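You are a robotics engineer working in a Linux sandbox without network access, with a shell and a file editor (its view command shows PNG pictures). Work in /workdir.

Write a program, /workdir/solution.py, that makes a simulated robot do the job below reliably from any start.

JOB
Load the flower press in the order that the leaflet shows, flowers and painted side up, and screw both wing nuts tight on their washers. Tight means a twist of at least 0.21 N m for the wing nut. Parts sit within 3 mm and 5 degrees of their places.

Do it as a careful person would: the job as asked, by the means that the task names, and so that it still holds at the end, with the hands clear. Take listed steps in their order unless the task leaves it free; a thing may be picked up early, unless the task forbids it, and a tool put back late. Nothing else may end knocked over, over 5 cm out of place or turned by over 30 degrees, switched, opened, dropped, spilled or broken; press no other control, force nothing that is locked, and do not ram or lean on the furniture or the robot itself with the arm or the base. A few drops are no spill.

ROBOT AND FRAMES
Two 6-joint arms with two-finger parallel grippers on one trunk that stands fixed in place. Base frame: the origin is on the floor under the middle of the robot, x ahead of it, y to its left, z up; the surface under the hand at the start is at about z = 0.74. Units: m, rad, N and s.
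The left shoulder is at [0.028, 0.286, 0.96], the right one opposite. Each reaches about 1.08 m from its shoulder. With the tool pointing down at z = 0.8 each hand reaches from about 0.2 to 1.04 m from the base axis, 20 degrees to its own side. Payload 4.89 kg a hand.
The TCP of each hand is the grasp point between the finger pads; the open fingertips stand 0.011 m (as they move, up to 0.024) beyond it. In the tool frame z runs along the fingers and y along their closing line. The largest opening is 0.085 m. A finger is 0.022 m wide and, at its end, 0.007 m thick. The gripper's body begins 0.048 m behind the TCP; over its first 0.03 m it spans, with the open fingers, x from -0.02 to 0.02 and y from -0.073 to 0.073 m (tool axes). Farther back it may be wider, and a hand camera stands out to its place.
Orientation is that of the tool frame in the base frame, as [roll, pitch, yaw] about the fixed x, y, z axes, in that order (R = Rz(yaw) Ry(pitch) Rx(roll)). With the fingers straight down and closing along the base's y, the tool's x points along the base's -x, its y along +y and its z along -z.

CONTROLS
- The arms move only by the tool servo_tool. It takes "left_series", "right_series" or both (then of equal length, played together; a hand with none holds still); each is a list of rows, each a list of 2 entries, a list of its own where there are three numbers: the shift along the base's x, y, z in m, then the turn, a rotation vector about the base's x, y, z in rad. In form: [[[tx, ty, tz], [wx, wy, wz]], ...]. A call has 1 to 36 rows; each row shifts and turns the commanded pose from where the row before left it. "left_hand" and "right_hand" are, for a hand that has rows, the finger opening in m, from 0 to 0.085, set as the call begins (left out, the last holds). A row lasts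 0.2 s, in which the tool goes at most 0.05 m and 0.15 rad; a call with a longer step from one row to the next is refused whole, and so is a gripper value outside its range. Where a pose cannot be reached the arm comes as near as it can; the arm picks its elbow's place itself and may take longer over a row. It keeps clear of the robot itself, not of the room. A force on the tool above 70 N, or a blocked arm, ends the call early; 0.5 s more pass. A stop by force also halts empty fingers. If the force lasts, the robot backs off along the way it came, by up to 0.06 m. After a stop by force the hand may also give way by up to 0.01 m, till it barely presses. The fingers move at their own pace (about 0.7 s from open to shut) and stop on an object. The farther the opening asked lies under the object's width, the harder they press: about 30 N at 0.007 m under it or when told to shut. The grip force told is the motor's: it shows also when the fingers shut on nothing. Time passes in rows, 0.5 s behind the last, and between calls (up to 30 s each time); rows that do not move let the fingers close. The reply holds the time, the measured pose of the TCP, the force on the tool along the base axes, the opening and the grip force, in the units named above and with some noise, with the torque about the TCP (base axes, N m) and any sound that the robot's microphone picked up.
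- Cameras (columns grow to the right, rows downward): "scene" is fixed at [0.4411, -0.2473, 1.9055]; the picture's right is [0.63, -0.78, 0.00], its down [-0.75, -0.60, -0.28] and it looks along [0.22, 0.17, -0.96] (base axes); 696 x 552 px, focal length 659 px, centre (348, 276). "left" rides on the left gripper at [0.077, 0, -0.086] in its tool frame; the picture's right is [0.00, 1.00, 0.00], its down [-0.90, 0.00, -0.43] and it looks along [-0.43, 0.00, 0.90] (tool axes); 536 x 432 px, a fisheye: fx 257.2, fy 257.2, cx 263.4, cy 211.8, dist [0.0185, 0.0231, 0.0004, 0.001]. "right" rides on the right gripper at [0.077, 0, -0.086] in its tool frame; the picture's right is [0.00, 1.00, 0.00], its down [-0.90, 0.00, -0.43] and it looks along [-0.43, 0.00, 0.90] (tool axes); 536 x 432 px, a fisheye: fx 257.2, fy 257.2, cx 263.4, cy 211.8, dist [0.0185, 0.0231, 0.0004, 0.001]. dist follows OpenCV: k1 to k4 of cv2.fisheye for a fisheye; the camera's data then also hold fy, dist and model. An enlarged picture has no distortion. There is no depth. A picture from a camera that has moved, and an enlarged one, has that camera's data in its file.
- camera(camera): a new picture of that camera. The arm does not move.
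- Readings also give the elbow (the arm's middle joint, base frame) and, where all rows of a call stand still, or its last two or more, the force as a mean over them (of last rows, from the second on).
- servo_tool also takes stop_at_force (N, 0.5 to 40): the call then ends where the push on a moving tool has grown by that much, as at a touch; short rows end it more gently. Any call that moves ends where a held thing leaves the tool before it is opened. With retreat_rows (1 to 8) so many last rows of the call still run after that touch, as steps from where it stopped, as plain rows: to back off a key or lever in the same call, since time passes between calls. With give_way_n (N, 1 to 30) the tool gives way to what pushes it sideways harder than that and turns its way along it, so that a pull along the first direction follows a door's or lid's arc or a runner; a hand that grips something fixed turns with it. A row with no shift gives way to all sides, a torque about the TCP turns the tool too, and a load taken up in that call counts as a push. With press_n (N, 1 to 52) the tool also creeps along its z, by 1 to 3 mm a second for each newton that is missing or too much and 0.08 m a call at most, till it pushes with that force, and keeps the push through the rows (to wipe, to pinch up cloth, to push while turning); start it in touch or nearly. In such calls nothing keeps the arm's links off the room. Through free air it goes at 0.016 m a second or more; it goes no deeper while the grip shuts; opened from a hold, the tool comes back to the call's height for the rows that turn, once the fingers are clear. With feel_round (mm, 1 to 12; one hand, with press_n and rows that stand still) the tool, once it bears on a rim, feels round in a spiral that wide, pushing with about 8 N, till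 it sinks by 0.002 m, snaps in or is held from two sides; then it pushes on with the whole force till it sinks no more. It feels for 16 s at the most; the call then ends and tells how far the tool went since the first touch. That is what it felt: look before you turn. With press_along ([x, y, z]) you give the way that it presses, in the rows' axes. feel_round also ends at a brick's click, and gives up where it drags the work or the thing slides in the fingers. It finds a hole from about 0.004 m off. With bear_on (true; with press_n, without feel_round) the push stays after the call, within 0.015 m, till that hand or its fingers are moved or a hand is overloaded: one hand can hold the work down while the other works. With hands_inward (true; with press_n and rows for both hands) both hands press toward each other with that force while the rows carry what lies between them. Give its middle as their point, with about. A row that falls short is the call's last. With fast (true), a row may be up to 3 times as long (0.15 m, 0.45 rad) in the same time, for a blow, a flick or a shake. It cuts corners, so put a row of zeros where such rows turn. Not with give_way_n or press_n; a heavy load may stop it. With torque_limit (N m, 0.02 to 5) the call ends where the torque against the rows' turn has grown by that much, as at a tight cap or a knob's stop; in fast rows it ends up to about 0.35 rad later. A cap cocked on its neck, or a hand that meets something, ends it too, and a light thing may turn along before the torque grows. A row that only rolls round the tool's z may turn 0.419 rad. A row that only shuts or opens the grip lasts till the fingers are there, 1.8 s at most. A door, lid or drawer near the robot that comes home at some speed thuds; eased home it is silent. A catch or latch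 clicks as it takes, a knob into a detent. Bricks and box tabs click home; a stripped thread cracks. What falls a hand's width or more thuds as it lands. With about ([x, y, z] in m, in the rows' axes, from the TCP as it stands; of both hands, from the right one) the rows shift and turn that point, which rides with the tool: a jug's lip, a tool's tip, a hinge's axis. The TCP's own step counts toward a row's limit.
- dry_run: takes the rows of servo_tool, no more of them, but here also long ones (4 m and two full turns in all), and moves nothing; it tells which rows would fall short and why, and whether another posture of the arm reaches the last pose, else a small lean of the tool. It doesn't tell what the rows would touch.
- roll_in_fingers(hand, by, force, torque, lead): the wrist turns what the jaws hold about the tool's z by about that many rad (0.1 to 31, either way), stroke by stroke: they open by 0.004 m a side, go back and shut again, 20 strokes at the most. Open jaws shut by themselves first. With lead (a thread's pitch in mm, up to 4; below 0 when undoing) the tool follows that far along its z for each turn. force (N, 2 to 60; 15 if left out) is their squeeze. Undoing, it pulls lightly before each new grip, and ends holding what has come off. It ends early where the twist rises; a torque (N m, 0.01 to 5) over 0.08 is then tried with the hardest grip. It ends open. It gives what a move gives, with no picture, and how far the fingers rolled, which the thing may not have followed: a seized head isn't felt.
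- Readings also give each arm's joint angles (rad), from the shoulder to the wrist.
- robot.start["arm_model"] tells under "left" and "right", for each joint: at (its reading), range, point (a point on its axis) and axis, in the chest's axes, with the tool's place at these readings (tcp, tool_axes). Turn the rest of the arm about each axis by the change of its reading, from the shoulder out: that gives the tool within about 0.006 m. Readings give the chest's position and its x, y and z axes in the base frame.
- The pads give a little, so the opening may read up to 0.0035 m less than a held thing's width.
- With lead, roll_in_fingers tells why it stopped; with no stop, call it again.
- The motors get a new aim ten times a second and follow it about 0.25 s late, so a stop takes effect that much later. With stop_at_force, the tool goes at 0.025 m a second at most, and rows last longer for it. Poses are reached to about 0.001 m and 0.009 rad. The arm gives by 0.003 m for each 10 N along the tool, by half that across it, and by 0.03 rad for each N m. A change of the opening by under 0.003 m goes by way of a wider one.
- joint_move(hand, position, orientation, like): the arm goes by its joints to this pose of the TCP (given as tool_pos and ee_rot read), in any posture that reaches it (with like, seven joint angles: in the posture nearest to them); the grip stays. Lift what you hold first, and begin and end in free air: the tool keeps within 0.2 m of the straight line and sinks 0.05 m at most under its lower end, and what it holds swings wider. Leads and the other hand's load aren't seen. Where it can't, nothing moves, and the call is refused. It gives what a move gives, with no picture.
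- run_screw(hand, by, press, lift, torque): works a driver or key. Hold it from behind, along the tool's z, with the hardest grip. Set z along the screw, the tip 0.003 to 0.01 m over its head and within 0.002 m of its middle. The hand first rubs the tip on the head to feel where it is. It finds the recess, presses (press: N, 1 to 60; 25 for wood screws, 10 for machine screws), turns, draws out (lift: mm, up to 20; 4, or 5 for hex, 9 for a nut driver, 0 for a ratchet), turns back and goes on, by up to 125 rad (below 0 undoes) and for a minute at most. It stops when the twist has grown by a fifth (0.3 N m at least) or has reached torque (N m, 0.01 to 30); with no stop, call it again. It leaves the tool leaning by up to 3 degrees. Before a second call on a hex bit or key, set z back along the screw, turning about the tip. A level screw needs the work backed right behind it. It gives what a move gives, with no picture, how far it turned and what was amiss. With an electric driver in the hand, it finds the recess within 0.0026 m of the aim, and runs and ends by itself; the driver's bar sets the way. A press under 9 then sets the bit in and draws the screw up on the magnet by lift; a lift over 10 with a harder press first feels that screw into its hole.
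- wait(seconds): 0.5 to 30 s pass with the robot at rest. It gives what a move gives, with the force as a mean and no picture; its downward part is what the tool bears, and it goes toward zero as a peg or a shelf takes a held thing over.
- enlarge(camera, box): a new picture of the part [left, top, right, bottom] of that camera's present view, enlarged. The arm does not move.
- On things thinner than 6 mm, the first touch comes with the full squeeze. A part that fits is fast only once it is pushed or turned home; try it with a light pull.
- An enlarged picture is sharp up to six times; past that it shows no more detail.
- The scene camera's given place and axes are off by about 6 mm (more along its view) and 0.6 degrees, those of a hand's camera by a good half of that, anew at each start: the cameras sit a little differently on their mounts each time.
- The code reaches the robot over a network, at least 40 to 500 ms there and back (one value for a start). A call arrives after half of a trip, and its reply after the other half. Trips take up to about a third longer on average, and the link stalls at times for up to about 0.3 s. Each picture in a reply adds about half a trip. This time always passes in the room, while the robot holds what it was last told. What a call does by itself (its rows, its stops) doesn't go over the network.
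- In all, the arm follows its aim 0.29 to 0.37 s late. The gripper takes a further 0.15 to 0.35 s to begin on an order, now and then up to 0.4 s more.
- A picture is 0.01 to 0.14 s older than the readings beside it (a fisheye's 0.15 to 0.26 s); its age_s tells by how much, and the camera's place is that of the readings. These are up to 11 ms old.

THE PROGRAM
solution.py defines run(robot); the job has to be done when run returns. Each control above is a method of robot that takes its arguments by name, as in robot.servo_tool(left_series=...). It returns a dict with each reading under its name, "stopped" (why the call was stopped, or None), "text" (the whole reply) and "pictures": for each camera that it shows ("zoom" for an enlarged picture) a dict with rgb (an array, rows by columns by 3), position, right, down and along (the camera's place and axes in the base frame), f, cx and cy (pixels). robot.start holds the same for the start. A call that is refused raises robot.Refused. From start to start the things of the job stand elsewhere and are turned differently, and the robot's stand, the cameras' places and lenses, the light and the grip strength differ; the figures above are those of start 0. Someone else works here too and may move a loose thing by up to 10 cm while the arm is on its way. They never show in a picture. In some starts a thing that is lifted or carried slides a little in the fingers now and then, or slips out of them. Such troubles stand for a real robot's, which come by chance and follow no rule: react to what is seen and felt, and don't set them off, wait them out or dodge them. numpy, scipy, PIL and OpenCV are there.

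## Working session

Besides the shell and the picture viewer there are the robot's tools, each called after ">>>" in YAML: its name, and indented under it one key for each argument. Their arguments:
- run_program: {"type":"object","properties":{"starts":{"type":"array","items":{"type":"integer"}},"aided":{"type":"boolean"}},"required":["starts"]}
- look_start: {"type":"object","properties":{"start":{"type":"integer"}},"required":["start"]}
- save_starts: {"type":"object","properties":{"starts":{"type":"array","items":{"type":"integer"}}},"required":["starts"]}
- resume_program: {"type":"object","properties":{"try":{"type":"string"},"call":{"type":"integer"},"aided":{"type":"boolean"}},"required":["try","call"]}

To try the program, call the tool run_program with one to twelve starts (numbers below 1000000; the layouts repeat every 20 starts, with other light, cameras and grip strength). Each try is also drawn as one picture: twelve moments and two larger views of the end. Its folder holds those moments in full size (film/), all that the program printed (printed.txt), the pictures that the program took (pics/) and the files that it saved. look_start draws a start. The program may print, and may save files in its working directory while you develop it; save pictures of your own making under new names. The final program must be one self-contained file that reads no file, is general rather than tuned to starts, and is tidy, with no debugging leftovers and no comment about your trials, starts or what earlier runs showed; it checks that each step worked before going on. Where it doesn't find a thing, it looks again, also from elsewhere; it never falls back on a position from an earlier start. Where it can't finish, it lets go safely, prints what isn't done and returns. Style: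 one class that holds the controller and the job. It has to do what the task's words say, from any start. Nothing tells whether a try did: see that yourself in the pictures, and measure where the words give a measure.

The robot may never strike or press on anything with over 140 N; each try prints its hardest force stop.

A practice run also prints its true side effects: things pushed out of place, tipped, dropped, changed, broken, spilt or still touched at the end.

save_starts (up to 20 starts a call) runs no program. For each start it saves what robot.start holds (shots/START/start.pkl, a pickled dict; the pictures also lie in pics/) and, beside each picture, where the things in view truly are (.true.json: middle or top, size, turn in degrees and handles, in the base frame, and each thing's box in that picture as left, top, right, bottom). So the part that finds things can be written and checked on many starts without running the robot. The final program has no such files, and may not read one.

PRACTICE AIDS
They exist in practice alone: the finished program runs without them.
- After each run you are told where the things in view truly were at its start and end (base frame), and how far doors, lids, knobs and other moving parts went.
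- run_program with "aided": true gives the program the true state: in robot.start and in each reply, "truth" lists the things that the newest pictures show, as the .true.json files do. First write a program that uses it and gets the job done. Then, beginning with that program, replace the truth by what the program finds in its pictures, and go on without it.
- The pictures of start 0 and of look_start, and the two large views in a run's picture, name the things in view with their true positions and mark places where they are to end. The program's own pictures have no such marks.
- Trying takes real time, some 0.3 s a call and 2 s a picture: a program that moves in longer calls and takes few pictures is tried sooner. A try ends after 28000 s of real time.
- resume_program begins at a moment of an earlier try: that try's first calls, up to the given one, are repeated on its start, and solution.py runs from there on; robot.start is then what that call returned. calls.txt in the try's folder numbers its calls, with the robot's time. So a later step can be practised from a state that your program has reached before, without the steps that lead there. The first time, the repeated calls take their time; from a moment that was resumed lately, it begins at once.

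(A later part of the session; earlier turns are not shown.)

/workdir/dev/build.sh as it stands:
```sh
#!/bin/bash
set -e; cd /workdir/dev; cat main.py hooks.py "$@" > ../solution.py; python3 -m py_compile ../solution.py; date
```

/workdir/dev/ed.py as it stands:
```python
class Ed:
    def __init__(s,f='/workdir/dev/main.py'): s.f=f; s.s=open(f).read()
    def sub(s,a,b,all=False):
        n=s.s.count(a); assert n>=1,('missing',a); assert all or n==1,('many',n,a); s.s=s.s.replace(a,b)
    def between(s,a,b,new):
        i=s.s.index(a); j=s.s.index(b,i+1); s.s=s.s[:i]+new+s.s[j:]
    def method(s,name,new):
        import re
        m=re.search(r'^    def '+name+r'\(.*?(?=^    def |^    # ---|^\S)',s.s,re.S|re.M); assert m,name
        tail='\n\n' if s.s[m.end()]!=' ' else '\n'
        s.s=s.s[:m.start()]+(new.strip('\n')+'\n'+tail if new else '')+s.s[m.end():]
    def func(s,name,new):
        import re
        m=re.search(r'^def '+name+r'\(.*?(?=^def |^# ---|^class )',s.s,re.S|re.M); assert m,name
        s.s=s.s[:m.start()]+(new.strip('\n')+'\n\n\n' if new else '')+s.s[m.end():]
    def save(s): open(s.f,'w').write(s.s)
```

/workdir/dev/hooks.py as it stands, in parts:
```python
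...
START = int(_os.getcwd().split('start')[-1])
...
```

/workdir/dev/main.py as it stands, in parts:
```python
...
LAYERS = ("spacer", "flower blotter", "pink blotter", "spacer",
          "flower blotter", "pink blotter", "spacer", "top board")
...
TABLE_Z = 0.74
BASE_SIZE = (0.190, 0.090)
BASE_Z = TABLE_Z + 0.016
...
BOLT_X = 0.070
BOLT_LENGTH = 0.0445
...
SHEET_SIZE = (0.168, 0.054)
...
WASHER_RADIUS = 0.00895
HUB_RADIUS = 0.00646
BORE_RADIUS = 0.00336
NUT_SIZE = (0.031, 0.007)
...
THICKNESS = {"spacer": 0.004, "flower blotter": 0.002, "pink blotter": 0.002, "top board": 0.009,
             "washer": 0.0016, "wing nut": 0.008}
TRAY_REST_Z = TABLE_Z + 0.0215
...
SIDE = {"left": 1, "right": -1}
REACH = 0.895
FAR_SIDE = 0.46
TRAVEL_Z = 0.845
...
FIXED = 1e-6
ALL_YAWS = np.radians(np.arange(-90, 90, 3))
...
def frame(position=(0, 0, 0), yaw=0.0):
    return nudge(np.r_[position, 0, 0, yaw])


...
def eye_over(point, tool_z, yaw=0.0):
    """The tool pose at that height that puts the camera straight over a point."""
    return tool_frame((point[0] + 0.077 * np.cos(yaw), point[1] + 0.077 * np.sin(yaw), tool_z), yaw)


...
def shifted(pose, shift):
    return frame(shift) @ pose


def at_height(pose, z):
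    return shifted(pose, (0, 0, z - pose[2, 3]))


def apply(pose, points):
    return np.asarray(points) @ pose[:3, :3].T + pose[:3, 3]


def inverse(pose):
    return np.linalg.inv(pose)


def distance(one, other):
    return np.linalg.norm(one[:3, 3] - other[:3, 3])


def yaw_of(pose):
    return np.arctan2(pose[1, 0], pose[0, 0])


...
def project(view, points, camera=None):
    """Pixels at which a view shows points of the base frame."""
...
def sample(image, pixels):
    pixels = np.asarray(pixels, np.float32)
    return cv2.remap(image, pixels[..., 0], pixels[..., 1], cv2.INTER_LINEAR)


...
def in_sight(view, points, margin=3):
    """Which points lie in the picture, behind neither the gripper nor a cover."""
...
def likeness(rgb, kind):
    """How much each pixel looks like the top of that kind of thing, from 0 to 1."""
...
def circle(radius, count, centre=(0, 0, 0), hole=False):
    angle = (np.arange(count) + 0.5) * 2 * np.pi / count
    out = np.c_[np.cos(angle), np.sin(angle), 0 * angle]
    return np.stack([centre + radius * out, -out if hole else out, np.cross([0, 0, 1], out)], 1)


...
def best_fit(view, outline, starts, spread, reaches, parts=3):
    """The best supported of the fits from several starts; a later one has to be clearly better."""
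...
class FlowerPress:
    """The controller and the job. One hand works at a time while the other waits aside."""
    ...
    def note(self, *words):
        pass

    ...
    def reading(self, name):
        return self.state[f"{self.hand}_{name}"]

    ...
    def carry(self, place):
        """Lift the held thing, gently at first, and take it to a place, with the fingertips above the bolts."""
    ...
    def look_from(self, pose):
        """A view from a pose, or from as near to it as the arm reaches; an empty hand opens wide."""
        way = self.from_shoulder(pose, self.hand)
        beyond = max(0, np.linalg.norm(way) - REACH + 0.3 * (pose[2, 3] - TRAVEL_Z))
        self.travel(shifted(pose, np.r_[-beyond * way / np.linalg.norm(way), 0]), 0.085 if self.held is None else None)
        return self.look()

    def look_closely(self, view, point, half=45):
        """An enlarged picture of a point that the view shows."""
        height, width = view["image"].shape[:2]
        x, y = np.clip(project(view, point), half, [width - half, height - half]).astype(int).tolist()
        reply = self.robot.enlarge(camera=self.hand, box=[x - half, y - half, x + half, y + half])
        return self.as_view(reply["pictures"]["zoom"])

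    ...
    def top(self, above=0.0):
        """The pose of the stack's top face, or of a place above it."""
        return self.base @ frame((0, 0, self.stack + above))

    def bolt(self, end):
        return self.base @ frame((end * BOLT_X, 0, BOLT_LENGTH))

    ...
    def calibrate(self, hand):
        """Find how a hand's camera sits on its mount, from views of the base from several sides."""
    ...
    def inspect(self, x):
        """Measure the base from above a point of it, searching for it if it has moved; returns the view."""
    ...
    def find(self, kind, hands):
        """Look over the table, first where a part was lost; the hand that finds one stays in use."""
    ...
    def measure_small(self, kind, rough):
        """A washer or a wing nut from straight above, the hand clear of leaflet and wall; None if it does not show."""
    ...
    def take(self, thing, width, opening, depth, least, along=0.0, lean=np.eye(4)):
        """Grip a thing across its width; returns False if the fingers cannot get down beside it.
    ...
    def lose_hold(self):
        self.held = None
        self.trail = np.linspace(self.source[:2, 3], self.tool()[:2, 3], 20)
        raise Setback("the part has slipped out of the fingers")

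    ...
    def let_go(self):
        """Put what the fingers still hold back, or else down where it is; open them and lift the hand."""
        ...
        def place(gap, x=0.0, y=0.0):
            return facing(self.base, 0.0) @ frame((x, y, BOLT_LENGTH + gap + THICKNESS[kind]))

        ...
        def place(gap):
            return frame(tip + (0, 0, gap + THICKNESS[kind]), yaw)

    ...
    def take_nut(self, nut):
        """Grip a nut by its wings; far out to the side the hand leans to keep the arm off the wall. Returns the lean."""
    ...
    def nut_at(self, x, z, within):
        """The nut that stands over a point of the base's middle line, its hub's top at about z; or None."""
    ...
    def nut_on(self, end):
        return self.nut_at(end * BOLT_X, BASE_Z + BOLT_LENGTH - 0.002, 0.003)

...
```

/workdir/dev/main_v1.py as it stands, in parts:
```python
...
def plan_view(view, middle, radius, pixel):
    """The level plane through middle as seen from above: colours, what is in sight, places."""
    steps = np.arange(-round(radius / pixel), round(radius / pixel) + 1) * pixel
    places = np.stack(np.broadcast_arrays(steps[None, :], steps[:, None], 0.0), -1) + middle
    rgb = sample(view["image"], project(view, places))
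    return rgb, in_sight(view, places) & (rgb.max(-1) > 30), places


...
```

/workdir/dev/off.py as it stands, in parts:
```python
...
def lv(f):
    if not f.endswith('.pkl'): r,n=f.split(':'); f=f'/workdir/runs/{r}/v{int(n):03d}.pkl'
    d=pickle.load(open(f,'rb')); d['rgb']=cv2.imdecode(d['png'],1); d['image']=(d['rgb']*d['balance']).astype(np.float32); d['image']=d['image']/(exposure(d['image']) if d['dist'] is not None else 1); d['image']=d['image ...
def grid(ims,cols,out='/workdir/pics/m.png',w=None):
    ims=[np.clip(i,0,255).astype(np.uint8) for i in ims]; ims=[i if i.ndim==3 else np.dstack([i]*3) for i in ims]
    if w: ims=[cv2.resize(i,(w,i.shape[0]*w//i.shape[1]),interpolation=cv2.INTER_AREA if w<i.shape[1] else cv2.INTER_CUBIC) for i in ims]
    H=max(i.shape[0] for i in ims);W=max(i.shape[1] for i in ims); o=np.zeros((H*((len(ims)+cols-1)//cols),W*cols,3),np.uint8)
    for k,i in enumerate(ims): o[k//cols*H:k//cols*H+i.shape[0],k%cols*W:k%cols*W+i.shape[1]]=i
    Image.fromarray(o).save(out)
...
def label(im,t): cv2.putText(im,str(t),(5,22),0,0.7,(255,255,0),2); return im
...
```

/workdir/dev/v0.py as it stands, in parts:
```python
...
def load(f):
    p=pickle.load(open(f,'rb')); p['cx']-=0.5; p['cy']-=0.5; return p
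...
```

```bash
cd /workdir/dev; cp main.py main_v6.py; cat > e7.py <<'E'
from ed import Ed
e=Ed()
e.sub('''        return np.clip((yellow - 0.6 * np.maximum(red, 0.2) - 0.2) / 0.3, 0, 1) * (red > -0.05) * (light > 3.3)
''','''        return np.clip((yellow - 0.6 * np.abs(red)) / 0.5, 0, 1) * (red > -0.05) * (light > 3.3)
''')
e.sub('''def find_rectangles(view,''','''def plan_view(view, near, reach, pixel):
    """A level square round near, as if seen from straight above: its places, their colours and which of them show."""
    half = round(reach / pixel)
    steps = np.arange(-half, half + 1) * pixel
    places = np.stack(np.broadcast_arrays(steps[None, :], steps[:, None], 0.0), -1) + near
    rgb = sample(view["image"], project(view, places))
    return places, rgb, in_sight(view, places) & (rgb.max(-1) > 30)


def peaks(scores, yaws, places, radius, size, least):
    """The poses and scores of a plan view's best places within a radius, each clear of those before it."""
    middle = places[len(places) // 2, len(places) // 2]
    scores[(np.linalg.norm(places - middle, axis=-1) > radius) | (places[..., 0] > FARTHEST)] = 0
    while scores.max() > least:
        _, peak, _, (column, row) = cv2.minMaxLoc(scores)
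        pose = frame(places[row, column], yaws[row, column])
        yield pose, peak
        scores[np.all(np.abs(apply(inverse(pose), places)[..., :2]) < np.add(size, 0.01) * 0.7, -1)] = 0


def find_rings(view, kind, near, radius, pixel, least):
    """Washers or nuts round near, by their round rim and bore and by their colour, the clearest first."""
    def mean(layer, weights, phases=1):
        return cv2.filter2D(layer.astype(np.float32), -1, (weights * phases / weights.sum()).astype(np.float32))

    rim, faint = (WASHER_RADIUS, 0.04) if kind == "washer" else (HUB_RADIUS, 0.08)
    places, rgb, seen = plan_view(view, near, radius + 0.02, pixel)
    logs = np.log(rgb + 20)
    slopes = (cv2.Sobel(logs, -1, 1, 0) + 1j * cv2.Sobel(logs, -1, 0, 1)) / (8000 * pixel)
    lines = seen * (slopes ** 2).sum(-1) / ((np.abs(slopes) ** 2).sum(-1) + faint ** 2)
    steps = np.arange(-round(0.02 / pixel), round(0.02 / pixel) + 1) * pixel
    out, angle = np.hypot(steps[None, :], steps[:, None]), np.arctan2(steps[:, None], steps[None, :])
    colour = seen * likeness(rgb, kind)
    scores = mean(colour, out < rim) - mean(colour, (out > rim + 0.003) & (out < 0.02))
    for share, edge, blur in ((0.65, rim, 0.0012), (0.35, BORE_RADIUS, 0.0008)):
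        ring = np.exp(-0.5 * ((out - edge) / blur) ** 2)
        scores += share * (mean(lines.real, ring, np.cos(2 * angle)) + mean(lines.imag, ring, np.sin(2 * angle)))
    return peaks(scores * seen, 0 * scores, places, radius, (0.018, 0.018), least)


def find_rectangles(view,''')
e.between('''    half = round((radius + 0.6''','''    inside = likeness''','''    places, rgb, seen = plan_view(view, near, radius + 0.6 * size[0] + 0.01, pixel)
    half = len(places) // 2
''')
e.between('''    best[(np.linalg.norm(places - near''','''

# ------------------------------------------------''','''    return peaks(best, best_yaw, places, radius, size, least)
''')
e.sub('FAR_SIDE = 0.46\n','FARTHEST, FAR_SIDE = 0.86, 0.46\n')
e.method('spot','''
    def spot(self, view, kind, near, radius):
        """Rough poses of loose things of a kind round the point near, the likeliest first."""
        close = radius < 0.1
        if kind in LAYERS:
            found = find_rectangles(view, kind, SHEET_SIZE, near, radius, ALL_YAWS, 0.002, 0.3 if close else 0.4)
        else:
            rings = find_rings(view, kind, near, radius, 0.0005 if close else 0.001, 0.45 if kind == "washer" else 0.55)
            found = ((self.grounded(view, kind, pose), score) for pose, score in rings)
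            found = ((pose, score) for pose, score in found if not self.on_bolt(pose))
        found = list(islice(found, 3))
        self.note(kind, [(np.round(p[:3, 3], 3).tolist(), round(yaw_of(p), 2), round(c, 2)) for p, c in found])
        return [pose for pose, _ in found]

    def grounded(self, view, kind, pose):
        """A washer's or a nut's rough pose, moved along the line of sight onto the press or down to the table."""
        ray = pose[:3, 3] - view["camera"][:3, 3]
        for z, size in ((BASE_Z + self.stack, SHEET_SIZE), (BASE_Z, BASE_SIZE)):
            moved = shifted(pose, ray * (z + THICKNESS[kind] - pose[2, 3]) / ray[2])
            if np.all(np.abs((inverse(self.base) @ moved)[:2, 3]) < np.array(size) / 2):
                return moved
        return shifted(pose, ray * (LOOSE_Z - pose[2, 3]) / ray[2])
''')
e.sub('TRAY_REST_Z = TABLE_Z + 0.0215\n','TRAY_REST_Z = TABLE_Z + 0.0215\nLOOSE_Z = TABLE_Z + 0.013\n')
e.sub('''        level = TABLE_Z + 0.012 if kind == "wing nut" else TRAY_REST_Z + THICKNESS[kind]
''','''        level = TRAY_REST_Z + THICKNESS[kind] if kind in LAYERS else LOOSE_Z
''')
e.sub('''(0.43, 0.24)) for hand in hands]''','''(0.43, 0.24), (0.55, 0.06)) for hand in hands]''')
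e.sub(''' < REACH + 0.02 and not self.on_bolt(kind, rough):''',''' < REACH + 0.02:''')
e.method('on_bolt','''
    def on_bolt(self, pose):
        return any(np.linalg.norm((pose - self.bolt(end))[:2, 3]) < 0.011 for end in (-1, 1))
''')
e.sub('''            found = self.spot(view, kind, rough[:3, 3], 0.04)
            if not found:
                return None
            before, rough = rough, found[0]
            if distance(before, rough) < 0.012:
                break
        return self.fit_small(view, kind, rough)
''','''            found = self.spot(view, kind, rough[:3, 3], 0.03)
            if not found:
                return None
            before, rough = rough, found[0]
            if distance(before, rough) < 0.012:
                break
        return self.fit_small(view, kind, rough)
''')
e.method('fit_small','''
    def fit_small(self, view, kind, rough):
        """A washer or a standing nut at about a rough pose, from an enlarged picture; or None."""
        view = self.look_closely(view, rough[:3, 3])
        outline, turn = washer_outline, FIXED
        if kind == "wing nut":
            outline, turn = nut_outline, 0.1
            for wings, _ in islice(find_rectangles(view, kind, NUT_SIZE, rough[:3, 3], 0.002, ALL_YAWS, 0.0004, 0.0), 1):
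                rough = frame(rough[:3, 3], yaw_of(wings))
        ray = rough[:3, 3] - view["camera"][:3, 3]
        shifts = sorted(product((0, -0.0015, 0.0015), repeat=2), key=np.linalg.norm)
        starts = [shifted(rough, (x, y, 0) + ray * rise / ray[2]) for x, y in shifts for rise in (0, 0.01, -0.01)]
        pose, support = best_fit(view, outline, starts, [0.003, 0.003, 0.01, FIXED, FIXED, turn], (14, 8, 4, 2), 4)
        self.note("small", kind, np.round(pose[:3, 3], 4), round(yaw_of(pose), 3), "support", round(support, 2))
        return pose if support > 0.6 else None
''')
e.sub('NUT_SIZE = (0.031, 0.007)','NUT_SIZE = (0.031, 0.003)')
e.method('nut_at','')
e.method('nut_on','''
    def on_end(self, kind, end):
        """The washer or the nut that sits on one of the bolts, or None."""
        view = self.inspect(end * BOLT_X)
        z = self.top(THICKNESS[kind])[2, 3] if kind == "washer" else BASE_Z + BOLT_LENGTH - 0.002
        thing = self.fit_small(view, kind, at_height(self.bolt(end), z))
        if thing is None or np.linalg.norm((thing - self.bolt(end))[:2, 3]) > 0.003 or abs(thing[2, 3] - z) > 0.012:
            return None
        return thing
''')
e.method('washer_lies','''
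    def washer_lies(self, end, laid):
        return self.on_end("washer", end) is not None
''')
e.sub('self.nut_on(end)','self.on_end("wing nut", end)',all=True)
e.sub('nut = self.nut_at(x, place[2, 3], 0.008)','nut = self.measure_small("wing nut", place)')
e.save()
E
python3 e7.py; cat > t22.py <<'E'
from off import *
from multiprocessing import Pool
cv2.setNumThreads(1)
rows=pickle.load(open('index.pkl','rb'))
def job(v):
    j=FlowerPress.__new__(FlowerPress); j.base=v['base']; j.stack=v['stack']; j.out=[]; j.note=lambda *w:j.out.append(w); return j
def survey(f):
    v=lv(f); j=job(v); cam=v['camera'][:3,3]; out=[]
    for kind in ('washer','wing nut'):
        near=np.array([cam[0]+0.03,cam[1],LOOSE_Z])
        T=[np.array(t['centre']) for t in v['truth'] if t['name']==kind]
        T=[p for p in T if not j.on_bolt(frame(p)) and in_sight(v,p[None],12)[0] and np.linalg.norm(p-near)<0.28]
        if not T: continue
        j.spot(v,kind,near,0.36); F=j.out[-1][1]
        false=[c for p,_,c in F if all(np.linalg.norm((p-q)[:2])>0.02 for q in T)]
        for q in T:
            s=max([c for p,_,c in F if np.linalg.norm((p-q)[:2])<0.02]+[0]); out.append((kind,s,sum(x>s for x in false),max(false+[0]),len(false),f[-22:],q.tolist()))
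    return out
if __name__=='__main__':
    R=sum(Pool(2).map(survey,pickle.load(open('small.pkl','rb'))),[])
    for kind in ('washer','wing nut'):
        r=[x for x in R if x[0]==kind]; s=np.array([x[1:5] for x in r]); print(kind,len(r),'score pct',np.percentile(s[:,0],[0,5,25,50]).round(2),'rank',np.bincount(s[:,1].astype(int)),'false',np.percentile(s[:,2],[50,90,100]).round(2),'nfalse',s[:,3].mean())
        for x in sorted(r)[:7]: print('  ',x)
E
time python3 t22.py
```

```text
washer 100 score pct [0.   0.   1.39 1.67] rank [84  3  2 11] false [0.77 0.86 1.67] nfalse 2.11
   ('washer', 0, 3, 0.71, 3, 'ns/010_start8/v139.pkl', [0.593, -0.152, 0.756])
   ('washer', 0, 3, 0.75, 3, 's/016_start27/v093.pkl', [0.585, 0.177, 0.757])
   ('washer', 0, 3, 0.81, 3, 'ns/010_start8/v142.pkl', [0.593, -0.152, 0.756])
   ('washer', 0, 3, 0.83, 3, 'ns/010_start8/v078.pkl', [0.593, -0.152, 0.756])
   ('washer', 0, 3, 0.83, 3, 's/016_start26/v068.pkl', [0.699, -0.199, 0.741])
   ('washer', 0, 3, 0.83, 3, 's/016_start26/v084.pkl', [0.699, -0.199, 0.741])
   ('washer', 0, 3, 0.88, 3, 'ns/010_start8/v107.pkl', [0.593, -0.152, 0.756])
wing nut 179 score pct [0.63 0.69 0.9  1.16] rank [159  17   3] false [0.64 1.13 1.48] nfalse 0.9050279329608939
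   ('wing nut', 0.63, 1, 1.13, 1, 's/020_start55/v064.pkl', [0.542, -0.034, 0.749])
   ('wing nut', 0.64, 0, 0, 0, 'ns/010_start4/v092.pkl', [0.566, -0.269, 0.757])
   ('wing nut', 0.64, 0, 0.57, 1, 'ns/010_start4/v148.pkl', [0.565, -0.271, 0.757])
   ('wing nut', 0.67, 1, 1.22, 1, 's/020_start43/v058.pkl', [0.543, -0.093, 0.749])
   ('wing nut', 0.68, 1, 1.26, 1, 's/020_start43/v080.pkl', [0.543, -0.093, 0.749])
   ('wing nut', 0.69, 0, 0, 0, 's/020_start43/v092.pkl', [0.543, -0.093, 0.749])
   ('wing nut', 0.69, 0, 0, 0, 's/020_start44/v074.pkl', [0.566, -0.269, 0.757])
real	0m49.329s
user	1m26.329s
sys	0m3.856s
```

```bash
cd /workdir/dev; cat > t23.py <<'E'
from t22 import *
ims=[]
for f,kind in (('010_start8:139','washer'),('016_start27:93','washer'),('016_start26:68','washer'),('020_start55:64','wing nut'),('020_start43:58','wing nut'),('010_start4:92','wing nut')):
    v=lv(f); j=job(v); cam=v['camera'][:3,3]; near=np.array([cam[0]+0.03,cam[1],LOOSE_Z])
    im=v['image'].clip(0,255).astype(np.uint8).copy()
    for p,s in islice(find_rings(v,kind,near,0.36,0.001,0.3),7):
        x,y=project(v,p[:3,3]).astype(int); cv2.circle(im,(int(x),int(y)),13,(255,0,0),1); cv2.putText(im,'%.2f'%s,(int(x)+12,int(y)-8),0,0.45,(255,0,0),1)
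    ims.append(label(im,f+kind))
grid(ims,2)
E
python3 t23.py
```

```text
(no output)
```

View /workdir/pics/m.png

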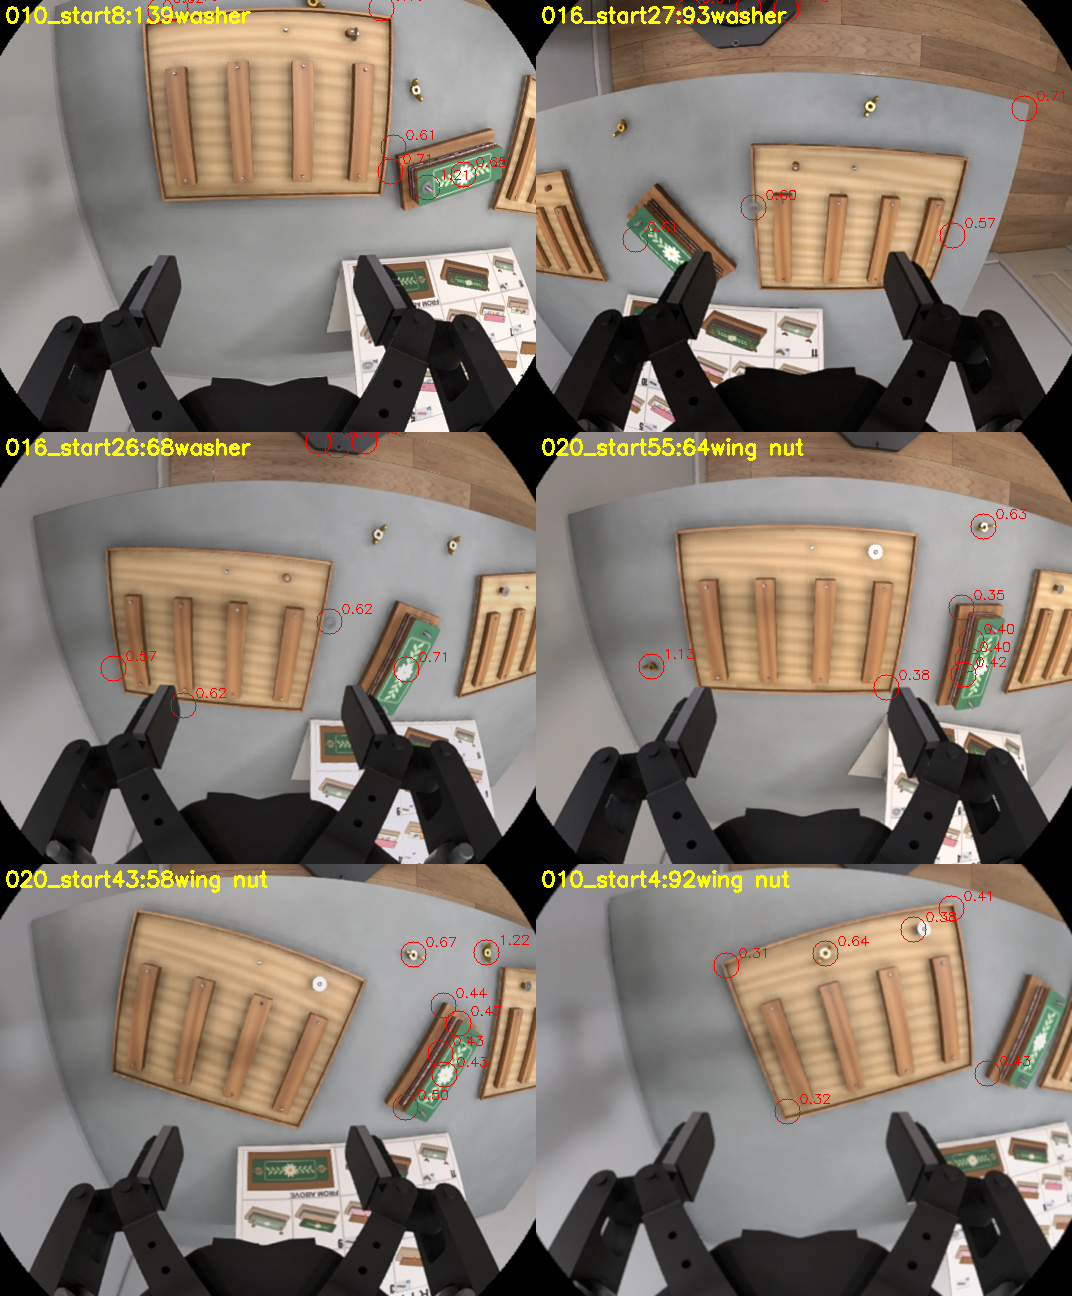

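```bash
cd /workdir; for d in runs/0{09,10,11,16,20}_start*; do awk -v d=$d '/STEP/{s=$0} /DROP/{drop=1} /left the tool|slipped out/{ if (s !~ /tight|check/ && last!=s) {print d, substr(s,index(s,"STEP")), (drop?"(scripted)":""), substr($0,1,20); last=s; drop=0} }' $d/log.txt 2>/dev/null; done; ls -d runs/0{09,10,11,16,20}_start* | wc -l; for d in runs/020_start*; do echo -n "$d "; grep " held " $d/log.txt | sed 's/.*held \[//; s/\].*//' | awk '{printf "%s/%s ", $1,$3}' | cut -c1-230; echo; done
```

```text
runs/009_start13 STEP layer 3 (pink blotter)  [163 254s v56] stopp
runs/009_start18 STEP layer 3 (pink blotter)  [121 204s v43] stopp
runs/009_start4 STEP layer 3 (pink blotter)  [229 372s v85] stopp
runs/010_start11 STEP layer 4 (spacer)  [100 154s v34] stopp
runs/010_start11 STEP setting on wing nut 2  [370 545s v129] stop
runs/010_start13 STEP layer 4 (spacer)  [137 209s v49] stopp
runs/010_start8 STEP washer 1  [231 350s v75] SETBA
runs/011_start12 STEP layer 8 (top board)  [173 253s v55] stopp
runs/011_start4 STEP layer 3 (pink blotter)  [78 138s v28] stoppe
runs/011_start9 STEP setting on wing nut 1  [368 643s v119] SETB
runs/016_start21 STEP layer 1 (spacer) (scripted) [44 70s v18] SETBACK
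runs/016_start21 STEP layer 2 (flower blotter) (scripted) [109 180s v28] SETBA
runs/016_start21 STEP washer 1 (scripted) [270 443s v74] SETBA
runs/016_start22 STEP layer 3 (pink blotter) (scripted) [82 131s v28] SETBAC
runs/016_start25 STEP layer 1 (spacer) (scripted) [44 85s v18] SETBACK
runs/016_start25 STEP layer 3 (pink blotter) (scripted) [125 243s v43] SETBA
runs/016_start26 STEP washer 1 (scripted) [197 335s v64] SETBA
runs/016_start27 STEP layer 8 (top board) (scripted) [200 294s v59] SETBA
runs/016_start27 STEP washer 1 (scripted) [240 347s v72] SETBA
runs/020_start50 STEP setting on wing nut 1  [308 495s v98] stopp
50
runs/020_start40 0.52/7.04 0.45/6.67 0.15/9.74 0.07/10.08 0.28/8.93 0.79/9.22 -0.24/7.8 -0.23/7.75 0.48/9.69 0.41/9.81 -0.72/10.84 -0.86/10.58 0.36/7.18 0.34/7.15 -1.06/1.07 -0.66/1. 0.31/16.17 0.05/15.26 0.02/26.3 [276/v92 0.62/24.3 

runs/020_start41 -0.08/7.02 0.19/7.53 -0.14/9.02 -0.55/9.31 0.12/9.32 0.41/9.5 0.48/9.31 0.55/9.28 0.48/9.37 0.26/9.01 -0.5/8.36 -0.21/7.97 0.75/10.56 1.14/10.55 -0.74/9.5 -0.99/9.9 0.46/7.28 0.82/7.27 0.89/2.79 1.01/2.6 -0.95/16.04 -0.3/17.13 0.1

runs/020_start42 -0.32/6.59 0.08/6.42 0.4/14.82 0.39/14.9 0.8/7.95 0.9/7.67 0.45/8.2 0.71/7.74 -0.72/7.51 -0.26/7.3 0.79/14.47 0.83/14.7 -0.41/9.28 -0.46/9.3 0.4/7.17 0.28/6.69 -1.88/3.84 -1.73/3.89 -0.31/16.39 -0.39/16.67 -0.38/19.82 [254/v84 0.3

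runs/020_start43 -2.03/7.72 -1.78/8.12 -1.77/9.89 -2.02/10.4 0.88/8.09 1.03/8.22 1.49/6.37 1.44/6.31 0.18/9.86 0.3/10.33 0.82/9.54 0.95/9.54 0.12/7.34 -0.35/7.01 -2.02/1.5 -1.34/1.37 -0.03/16.47 [213/v66 0.96/16. [241/v77 -0.27/25.74 [269/v88 0.47

runs/020_start44 -0.6/6.27 -0.62/6.3 -0.56/9.94 -0.84/9.68 -0.57/7.76 -0.46/8.11 1.18/8.09 1.4/8.11 1.11/8.26 1.33/7.74 -1.5/7.54 -1.24/7.1 1.49/9.83 1.68/9.86 0.74/7.79 1.03/7.51 -0.63/2.82 -0.29/2.85 -0.05/2.78 -0.19/2.49 0.16/15.59 -1./15.64 [2

runs/020_start45 0.44/6.27 0.65/6.12 -2.08/13.38 -1.72/13.38 -0.3/8.37 0.06/9.26 -0.87/7.13 -0.68/6.58 0.81/9.37 1.01/9.54 0.29/10.48 0.71/10.36 0.59/10.17 0.75/10.2 0.57/10.44 0.44/10.44 -0.68/8.1 -0.74/8.56 0.4/3.17 0.31/3.13 -0.18/15.19 0.2/15.

runs/020_start46 0.31/7.74 0.46/7.68 0.85/13.9 0.98/13.88 -0./7.76 0.37/7.83 0.82/9.84 0.48/9.79 -0.03/9.1 -0.25/8.33 0.27/9.05 0.13/8.76 1.17/8.45 1.52/8.24 -0.47/8.88 -0.41/8.6 1.25/1.66 1.4/1.44 -1./17.19 [214/v70 -1./17.2 0.61/15.94 -1.28/26.3

runs/020_start50 0.56/5.87 0.48/5.48 -0.04/9.14 -0.41/8.75 1.99/10.35 1.75/10.06 1.54/9.47 1.3/8.25 -1.35/13.36 -1.63/12.9 -1.39/12.84 -1.45/13.04 -1.96/14.63 -1.56/15.3 -1.67/15.3 -1.48/15.28 -1.79/7.91 -1.23/7.8 0.52/1.22 0.83/1.26 -0.27/18.15 [

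runs/020_start55 -0.82/7.79 -0.43/8.09 -0.49/8.49 -0.52/8.69 0.28/8.42 0.4/8.21 -0.57/7.33 -0.6/7.5 0.3/9.7 0.37/9.55 0.45/9.71 0.49/9.36 0.3/9.75 0.56/9.5 -0.11/9.58 -0.04/9.59 0.05/7.55 -0.01/7.79 -0.19/7.62 -0.26/7.93 0.39/1.65 0.28/1.19 -1./17

runs/020_start56 -0.13/9.04 -0.02/9.21 0.67/8.73 0.26/8.64 -0.48/13.02 -0.23/12.61 -1.39/9.72 -1.5/9.57 1.06/15.04 1.15/14.78 -0.94/10.34 -0.95/10.28 -0.42/8.46 -0.19/8.58 -1.22/4.42 -0.71/4.26 -0.74/4.58 -0.47/4.08 0.44/18.88 [222/v70 -1.51/16.71

runs/020_start57 0.84/6.88 0.84/7.01 0.06/9.43 -0.03/9.65 0.08/8.23 -0.11/8.12 -0.04/6.31 0.01/6.03 -77.31/13.43 -77.15/12.7 -0.61/10.4 -0.02/9.89 -0.14/9.26 -0.29/9.83 -0.17/6.92 0.09/6.96 0.06/2.1 0.85/1.98 0.51/16.59 -1.82/16.19 [248/v79 -1.82/

runs/020_start59 0.4/8.78 0.3/8.31 2.1/9.92 1.92/9.89 -0.19/8.88 -0.07/8.84 -0.17/8.49 -0.3/8.14 0.44/9.45 0.73/10.1 0.31/11.41 0.46/11.38 -1.69/6.83 -0.61/6.48 -1.34/6.85 -1.48/6.42 -1.7/6.52 -1.24/6.61 -0.9/1.06 -0.86/1.01 -0.59/1.4 -0.95/1.44 -
```

```bash
cd /workdir/dev; cat > e8.py <<'E'
from ed import Ed
e=Ed()
e.sub('''    rim, faint = (WASHER_RADIUS, 0.04) if kind == "washer" else (HUB_RADIUS, 0.08)''','''    rim, faint, telling = (WASHER_RADIUS, 0.03, 0.3) if kind == "washer" else (HUB_RADIUS, 0.08, 1.0)''')
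e.sub('''    colour = seen * likeness(rgb, kind)
''','''    colour = telling * np.where(seen, likeness(rgb, kind), 1)
''')
e.sub('''    return peaks(scores * seen, 0 * scores''','''    return peaks(scores * (mean(seen, out < rim + 0.003) > 0.99), 0 * scores''')
e.sub('0.45 if kind == "washer" else 0.55','0.4 if kind == "washer" else 0.5')
e.save()
E
python3 e8.py; python3 t22.py; cat > t24.py <<'E'
from t22 import *
import time
def close(pair):
    f,g=pair; v=lv(f); z=lv(g); j=job(v); j.look_closely=lambda *a:z
    cam=z['camera']; out=[]
    ray=cam[:3,:3]@np.r_[(np.array([268,268])-z['centre'])/z['focal'],1]
    T=[t for t in v['truth'] if t['name'] in('washer','wing nut')]
    if not T: return out
    ang=[np.linalg.norm(np.cross(np.array(t['centre'])-cam[:3,3],ray/np.linalg.norm(ray))) for t in T]
    for t,a in zip(T,ang):
        if a>0.006: continue
        p=np.array(t['centre']); kind=t['name']; t0=time.time()
        if j.on_bolt(frame(p)):
            end=1 if np.linalg.norm(j.bolt(1)[:2,3]-p[:2])<0.02 else -1
            if kind=='washer' and any(u['name']=='wing nut' and b<0.006 for u,b in zip(T,ang)): continue
            j.inspect=lambda x:v; r=j.on_end(kind,end); w='bolt'; sc=0
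        else:
            near=p+(0.004,-0.003,0); near[2]=LOOSE_Z if p[2]<0.78 else 0.793
            F=j.spot(v,kind,near,0.03); sc=j.out[-1][1][0][2] if F else 0; r=j.fit_small(v,kind,F[0]) if F else None; w='loose'
        sup=j.out[-1][-1] if j.out[-1][0]=='small' else 0
        err=(r[:3,3]-p)*1000 if r is not None else np.zeros(3)
        dy=(np.degrees(yaw_of(r))-t['yaw']+90)%180-90 if r is not None and kind!='washer' else 0
        out.append((kind,w,r is not None,sup,sc,np.round(err,1).tolist(),round(dy,1),t['tilt'],g[-22:],round(time.time()-t0,2)))
    return out
if __name__=='__main__':
    P=[(a[0],b[0]) for a,b in zip(rows,rows[1:]) if 'fit_small' in b[1] and not b[2] and ('/016' in a[0] or '/020' in a[0])]
    R=sum(Pool(2).map(close,P),[])
    for kind in ('washer','wing nut'):
      for w in ('loose','bolt'):
        r=[x for x in R if x[:2]==(kind,w)]; ok=[x for x in r if x[2]]
        print(kind,w,len(r),len(ok),'support',np.percentile([x[3] for x in r],[0,5,50]),'score',np.percentile([x[4] for x in r],[0,5,50]),'err',np.percentile([x[5] for x in ok],[0,50,100],axis=0).tolist(),'yaw',np.percentile([x[6] for x in ok],[0,100]),'t',np.mean([x[-1] for x in r]).round(2))
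        for x in sorted(r,key=lambda x:x[3])[:3]: print('   ',x)
E
time python3 t24.py
```

```text
washer 100 score pct [0.43 0.5  0.96 1.1 ] rank [93  6  1] false [0.5  0.58 1.09] nfalse 1.31
   ('washer', 0.43, 1, 0.46, 2, 'ns/010_start8/v142.pkl', [0.593, -0.152, 0.756])
   ('washer', 0.45, 1, 0.5, 1, 'ns/010_start8/v107.pkl', [0.593, -0.152, 0.756])
   ('washer', 0.45, 2, 0.5, 2, 'ns/010_start8/v139.pkl', [0.593, -0.152, 0.756])
   ('washer', 0.48, 1, 0.55, 2, 's/016_start26/v084.pkl', [0.699, -0.199, 0.741])
   ('washer', 0.49, 1, 0.53, 2, 'ns/010_start8/v093.pkl', [0.593, -0.152, 0.756])
   ('washer', 0.5, 0, 0.49, 2, 's/016_start27/v093.pkl', [0.585, 0.177, 0.757])
   ('washer', 0.5, 0, 0.5, 2, 'ns/010_start8/v079.pkl', [0.593, -0.152, 0.756])
wing nut 179 score pct [0.63 0.69 0.88 1.16] rank [159  17   3] false [0.64 1.13 1.45] nfalse 1.0558659217877095
   ('wing nut', 0.63, 1, 1.06, 1, 's/020_start55/v064.pkl', [0.542, -0.034, 0.749])
   ('wing nut', 0.64, 0, 0, 0, 'ns/010_start4/v092.pkl', [0.566, -0.269, 0.757])
   ('wing nut', 0.64, 0, 0.57, 1, 'ns/010_start4/v148.pkl', [0.565, -0.271, 0.757])
   ('wing nut', 0.65, 0, 0.6, 2, 's/020_start56/v131.pkl', [0.52, 0.08, 0.749])
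   ('wing nut', 0.67, 1, 1.22, 1, 's/020_start43/v058.pkl', [0.543, -0.093, 0.749])
   ('wing nut', 0.68, 1, 1.26, 1, 's/020_start43/v080.pkl', [0.543, -0.093, 0.749])
   ('wing nut', 0.69, 0, 0, 0, 's/020_start43/v092.pkl', [0.543, -0.093, 0.749])
washer loose 86 85 support [0.59 0.98 1.  ] score [0.69   0.8525 0.98  ] err [[-0.6, -1.0, -0.1], [0.2, 0.0, 0.6], [1.2, 1.2, 1.1]] yaw [0. 0.] t 0.05
    ('washer', 'loose', False, 0.59, 0.69, [0.0, 0.0, 0.0], 0, 0, 's/016_start36/v166.pkl', 0.29)
    ('washer', 'loose', True, 0.98, 0.91, [0.6, 0.6, 0.5], 0, 0, 's/016_start27/v079.pkl', 0.04)
    ('washer', 'loose', True, 0.98, 0.98, [0.4, -0.1, 0.8], 0, 0, 's/020_start42/v074.pkl', 0.05)
washer bolt 39 35 support [0.76 0.78 0.84] score [0. 0. 0.] err [[-1.1, -1.0, 0.3], [0.0, 0.2, 1.0], [1.3, 0.8, 1.7]] yaw [0. 0.] t 0.1
    ('washer', 'bolt', False, 0.76, 0, [0.0, 0.0, 0.0], 0, 0, 's/016_start36/v082.pkl', 0.26)
    ('washer', 'bolt', True, 0.78, 0, [0.3, 0.7, 1.0], 0, 0, 's/016_start30/v071.pkl', 0.27)
    ('washer', 'bolt', False, 0.78, 0, [0.0, 0.0, 0.0], 0, 0, 's/020_start43/v079.pkl', 0.41)
wing nut loose 105 95 support [0.   0.   0.92] score [0.   0.   1.45] err [[-0.8, -0.9, -1.6], [0.2, 0.1, -0.9], [1.2, 1.1, 9.0]] yaw [-1.7  2.8] t 0.1
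    ('wing nut', 'loose', False, 0, 0, [0.0, 0.0, 0.0], 0, 0, 's/016_start20/v084.pkl', 0.03)
    ('wing nut', 'loose', False, 0, 0, [0.0, 0.0, 0.0], 0, 0, 's/016_start20/v100.pkl', 0.03)
    ('wing nut', 'loose', False, 0, 0, [0.0, 0.0, 0.0], 0, 0, 's/016_start20/v108.pkl', 0.03)
wing nut bolt 100 87 support [0.11 0.28 0.91] score [0. 0. 0.] err [[-1.3, -1.1, -1.7], [-0.1, 0.0, -1.2], [0.8, 1.0, -0.8]] yaw [-0.8  1.1] t 0.12
    ('wing nut', 'bolt', False, 0.11, 0, [0.0, 0.0, 0.0], 0, 0, 's/020_start41/v117.pkl', 0.34)
    ('wing nut', 'bolt', False, 0.14, 0, [0.0, 0.0, 0.0], 0, 0, 's/016_start36/v170.pkl', 0.32)
    ('wing nut', 'bolt', False, 0.18, 0, [0.0, 0.0, 0.0], 0, 0, 's/016_start30/v128.pkl', 0.29)
real	0m21.102s
user	0m38.063s
sys	0m0.798s
```

```bash
cd /workdir/dev; cat > t25.py <<'E'
from t24 import *
P=[(a[0],b[0]) for a,b in zip(rows,rows[1:]) if 'fit_small' in b[1] and not b[2] and ('/016' in a[0] or '/020' in a[0])]
R=sum(Pool(2).map(close,P),[]); ims=[]
for x in R:
    if not x[2]:
        print(x[0],x[1],x[3],x[8]); v=lv('/workdir/run'+x[8]); ims.append(label(cv2.resize(v['image'].clip(0,255).astype(np.uint8),(180,180),interpolation=cv2.INTER_AREA),x[8][11:-4]))
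grid(ims,7)
E
python3 t25.py
```

```text
wing nut loose 0 s/016_start20/v084.pkl
wing nut loose 0 s/016_start20/v100.pkl
wing nut loose 0 s/016_start20/v108.pkl
wing nut loose 0 s/016_start20/v116.pkl
wing nut loose 0 s/016_start20/v128.pkl
wing nut loose 0 s/016_start20/v132.pkl
wing nut bolt 0.42 s/016_start29/v124.pkl
wing nut bolt 0.35 s/016_start29/v126.pkl
wing nut bolt 0.28 s/016_start29/v134.pkl
wing nut bolt 0.18 s/016_start30/v128.pkl
wing nut bolt 0.28 s/016_start34/v134.pkl
wing nut loose 0 s/016_start35/v089.pkl
wing nut loose 0 s/016_start35/v093.pkl
wing nut bolt 0.42 s/016_start35/v097.pkl
wing nut bolt 0.7 s/016_start35/v148.pkl
wing nut bolt 0.31 s/016_start35/v156.pkl
wing nut bolt 0.92 s/016_start35/v164.pkl
washer bolt 0.76 s/016_start36/v082.pkl
wing nut bolt 0.44 s/016_start36/v133.pkl
washer loose 0.59 s/016_start36/v166.pkl
wing nut bolt 0.18 s/016_start36/v168.pkl
wing nut bolt 0.14 s/016_start36/v170.pkl
washer bolt 0.84 s/020_start40/v068.pkl
wing nut loose 0 s/020_start40/v084.pkl
wing nut loose 0 s/020_start40/v088.pkl
wing nut bolt 0.11 s/020_start41/v117.pkl
washer bolt 0.78 s/020_start43/v079.pkl
washer bolt 0.79 s/020_start50/v074.pkl
```

View /workdir/pics/m.png

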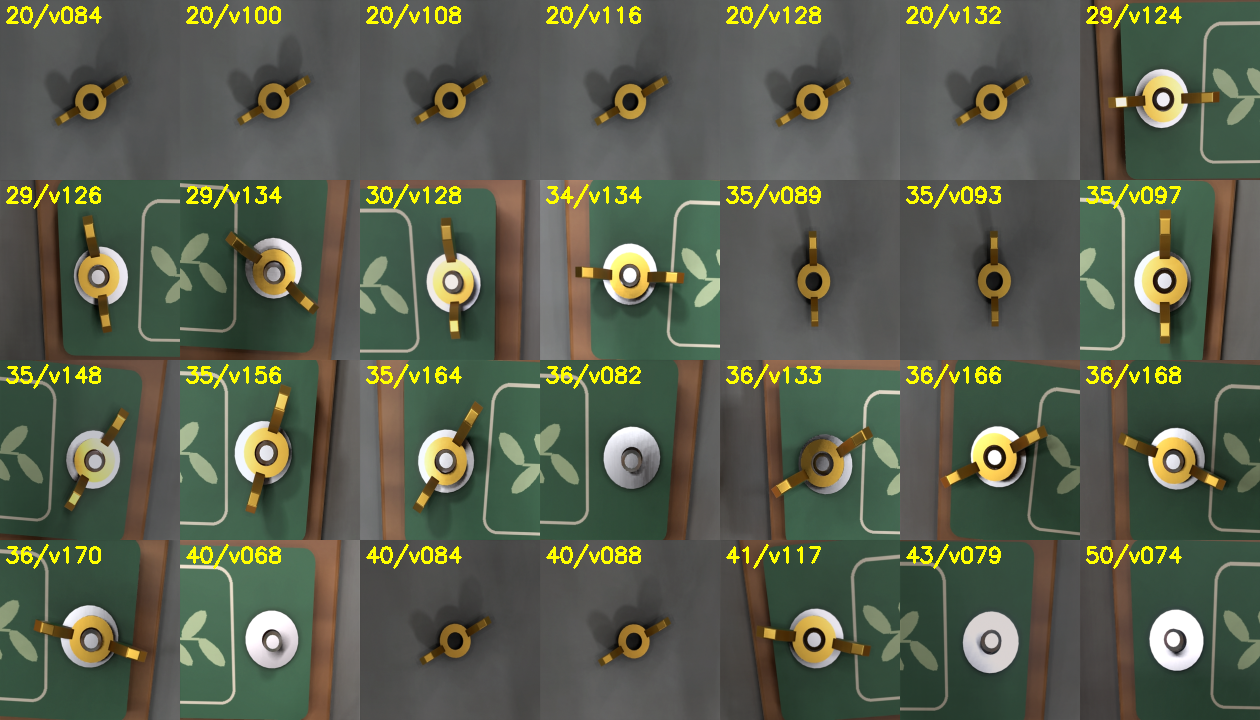

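```bash
cd /workdir/dev; sed -i 's/(mean(seen, out < rim + 0.003) > 0.99)/(mean(seen, out < rim + 0.003) > 0.8)/' main.py; sed -i 's/j=job(v); j.look_closely/j=job(z); j.look_closely/' t24.py; python3 t24.py; python3 t22.py | grep -v "^  "; cat > x9.py <<'E'
# practice: let small parts go at a random point of the carry and photograph how they land
import random as _rd
_rng = _rd.Random(START)
def drop_on_way(d, place, share=None):
    servo = d.servo
    def split(rows, grip=None, **o):
        d.servo = servo
        k = _rng.randint(1, len(rows) - 3)
        d.note('DROP', k, len(rows))
        servo(rows[:k])
        held, d.held = d.held, None
        servo(rows[k:k + 4], min(0.085, d.reading('width') + 0.014))
        d.lose_hold()
    d.servo = split
    try: d.carry(place)
    except Setback: pass
def script(d):
    d.calibrate('right'); d.calibrate('left')
    done = []
    d.on_bolt = lambda pose: any(np.linalg.norm(pose[:2, 3] - p[:2]) < 0.025 for p in done)
    for kind in ('wing nut', 'washer'):
        for hand in ('left', 'right'):
            try:
                d.trail = None
                thing = d.find(kind, [hand, 'left' if hand == 'right' else 'right'])
                if kind == 'washer': d.take(frame(thing[:3, 3]), 2 * WASHER_RADIUS, 0.026, 0.008, 0.0)
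                else: d.take_nut(thing)
                before = [np.array(t['centre']) for t in d.robot.truth if t['name'] == kind]
                drop_on_way(d, shifted(d.bolt(_rng.choice((-1, 1))), (0, 0, 0.017)))
                d.let_go()
                d.look_from(eye_over(d.trail.mean(0), 1.0))
                now = [t for t in d.robot.truth if t['name'] == kind]
                now = [t for t in now if all(np.linalg.norm(t['centre'] - b) > 0.002 for b in before)]
                now = sorted(now, key=lambda t: np.linalg.norm(d.trail - t['centre'][:2], axis=1).min())
                if not now: d.note('RESULT lost', kind); continue
                t = now[0]; p = np.array(t['centre']); done.append(p)
                for heading in (0.0, 1.5 * SIDE[d.hand]):
                    if abs(p[1]) > FAR_SIDE: heading = -1.5 * np.sign(p[1])
                    d.look_closely(d.look_from(eye_over(p, TRAVEL_Z, heading)), p)
                d.note('RESULT', kind, t['centre'], t['yaw'], t['tilt'])
            except Setback as s:
                d.note('SETBACK', s); d.let_go()
E
./build.sh x9.py
```

```text
washer loose 85 85 support [0.98 0.98 1.  ] score [0.82 0.86 0.98] err [[-0.6, -1.0, -0.1], [0.2, 0.0, 0.6], [1.2, 1.2, 1.1]] yaw [0. 0.] t 0.05
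    ('washer', 'loose', True, 0.98, 0.91, [0.6, 0.6, 0.5], 0, 0, 's/016_start27/v079.pkl', 0.05)
    ('washer', 'loose', True, 0.98, 0.98, [0.4, -0.1, 0.8], 0, 0, 's/020_start42/v074.pkl', 0.05)
    ('washer', 'loose', True, 0.98, 0.99, [0.5, 0.7, 0.7], 0, 0, 's/020_start44/v064.pkl', 0.05)
washer bolt 39 39 support [0.78  0.798 0.84 ] score [0. 0. 0.] err [[-1.1, -1.0, 0.3], [0.0, 0.1, 0.9], [1.3, 0.8, 1.7]] yaw [0. 0.] t 0.08
    ('washer', 'bolt', True, 0.78, 0, [0.3, 0.4, 0.6], 0, 0, 's/016_start20/v081.pkl', 0.31)
    ('washer', 'bolt', True, 0.78, 0, [0.3, 0.7, 1.0], 0, 0, 's/016_start30/v071.pkl', 0.34)
    ('washer', 'bolt', True, 0.8, 0, [-0.1, -1.0, 0.3], 0, 0, 's/020_start40/v081.pkl', 0.33)
wing nut loose 104 104 support [0.81 0.86 0.94] score [0.72   1.1415 1.47  ] err [[-0.8, -1.0, -1.5], [0.15000000000000002, 0.1, -0.9], [1.2, 1.1, 9.0]] yaw [-1.7  2.8] t 0.12
    ('wing nut', 'loose', True, 0.81, 1.53, [0.2, 0.2, 8.5], 0.7, 180, 's/020_start50/v106.pkl', 0.4)
    ('wing nut', 'loose', True, 0.82, 1.55, [0.2, -0.0, 9.0], -0.5, 180, 's/020_start50/v102.pkl', 0.1)
    ('wing nut', 'loose', True, 0.85, 1.51, [0.1, 0.1, 8.7], -0.3, 180, 's/020_start50/v130.pkl', 0.11)
wing nut bolt 101 101 support [0.81 0.86 0.92] score [0. 0. 0.] err [[-1.3, -1.1, -1.7], [-0.1, 0.0, -1.2], [0.8, 1.0, -0.6]] yaw [-0.8  1.1] t 0.08
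    ('wing nut', 'bolt', True, 0.81, 0, [0.6, -0.8, -1.0], -0.4, 0, 's/020_start40/v109.pkl', 0.38)
    ('wing nut', 'bolt', True, 0.81, 0, [0.8, -0.7, -1.0], -0.4, 0, 's/020_start40/v111.pkl', 0.37)
    ('wing nut', 'bolt', True, 0.84, 0, [-1.1, 0.8, -1.2], 0.1, 0, 's/016_start29/v120.pkl', 0.07)
washer 100 score pct [0.43 0.5  0.96 1.1 ] rank [93  6  1] false [0.5  0.58 1.09] nfalse 1.32
wing nut 179 score pct [0.63 0.69 0.9  1.16] rank [159  17   3] false [0.64 1.13 1.45] nfalse 1.0558659217877095
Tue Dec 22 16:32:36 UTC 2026
```

```bash
cd /workdir/dev; cat > t26.py <<'E'
from t22 import *
def neg(g):
    z=lv(g); j=job(z); j.look_closely=lambda *a:z; j.inspect=lambda x:z
    end=min((1,-1),key=lambda e:np.linalg.norm(j.bolt(e)[:2,3]-z['camera'][:2,3]))
    has={t['name'] for t in z['truth'] if np.linalg.norm(np.array(t['centre'][:2])-j.bolt(end)[:2,3])<0.006}
    out=[]
    for kind in ('washer','wing nut'):
        if kind not in has and 'wing nut' not in has:
            r=j.on_end(kind,end); out.append((kind,'washer' in has,r is not None,j.out[-1][-1],g[-22:]))
    return out
R=sum(Pool(2).map(neg,[r[0] for r in rows if 'measure_bolt' in r[1] and not r[2] and ('/016' in r[0] or '/020' in r[0])]),[])
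for k in (('washer',False),('wing nut',False),('wing nut',True)):
    r=[x for x in R if x[:2]==k]; print(k,len(r),sum(x[2] for x in r),sorted(r,key=lambda x:-x[3])[:4])
E
python3 t26.py
```

```text
('washer', False) 48 0 [('washer', False, False, 0.55, 's/020_start55/v068.pkl'), ('washer', False, False, 0.53, 's/020_start46/v066.pkl'), ('washer', False, False, 0.52, 's/016_start27/v081.pkl'), ('washer', False, False, 0.52, 's/016_start29/v068.pkl')]
('wing nut', False) 48 0 [('wing nut', False, False, 0.29, 's/016_start34/v063.pkl'), ('wing nut', False, False, 0.29, 's/020_start46/v066.pkl'), ('wing nut', False, False, 0.29, 's/020_start57/v064.pkl'), ('wing nut', False, False, 0.28, 's/016_start26/v073.pkl')]
('wing nut', True) 54 0 [('wing nut', True, False, 0.41, 's/020_start44/v110.pkl'), ('wing nut', True, False, 0.35, 's/020_start50/v120.pkl'), ('wing nut', True, False, 0.35, 's/020_start56/v135.pkl'), ('wing nut', True, False, 0.34, 's/016_start34/v108.pkl')]
```

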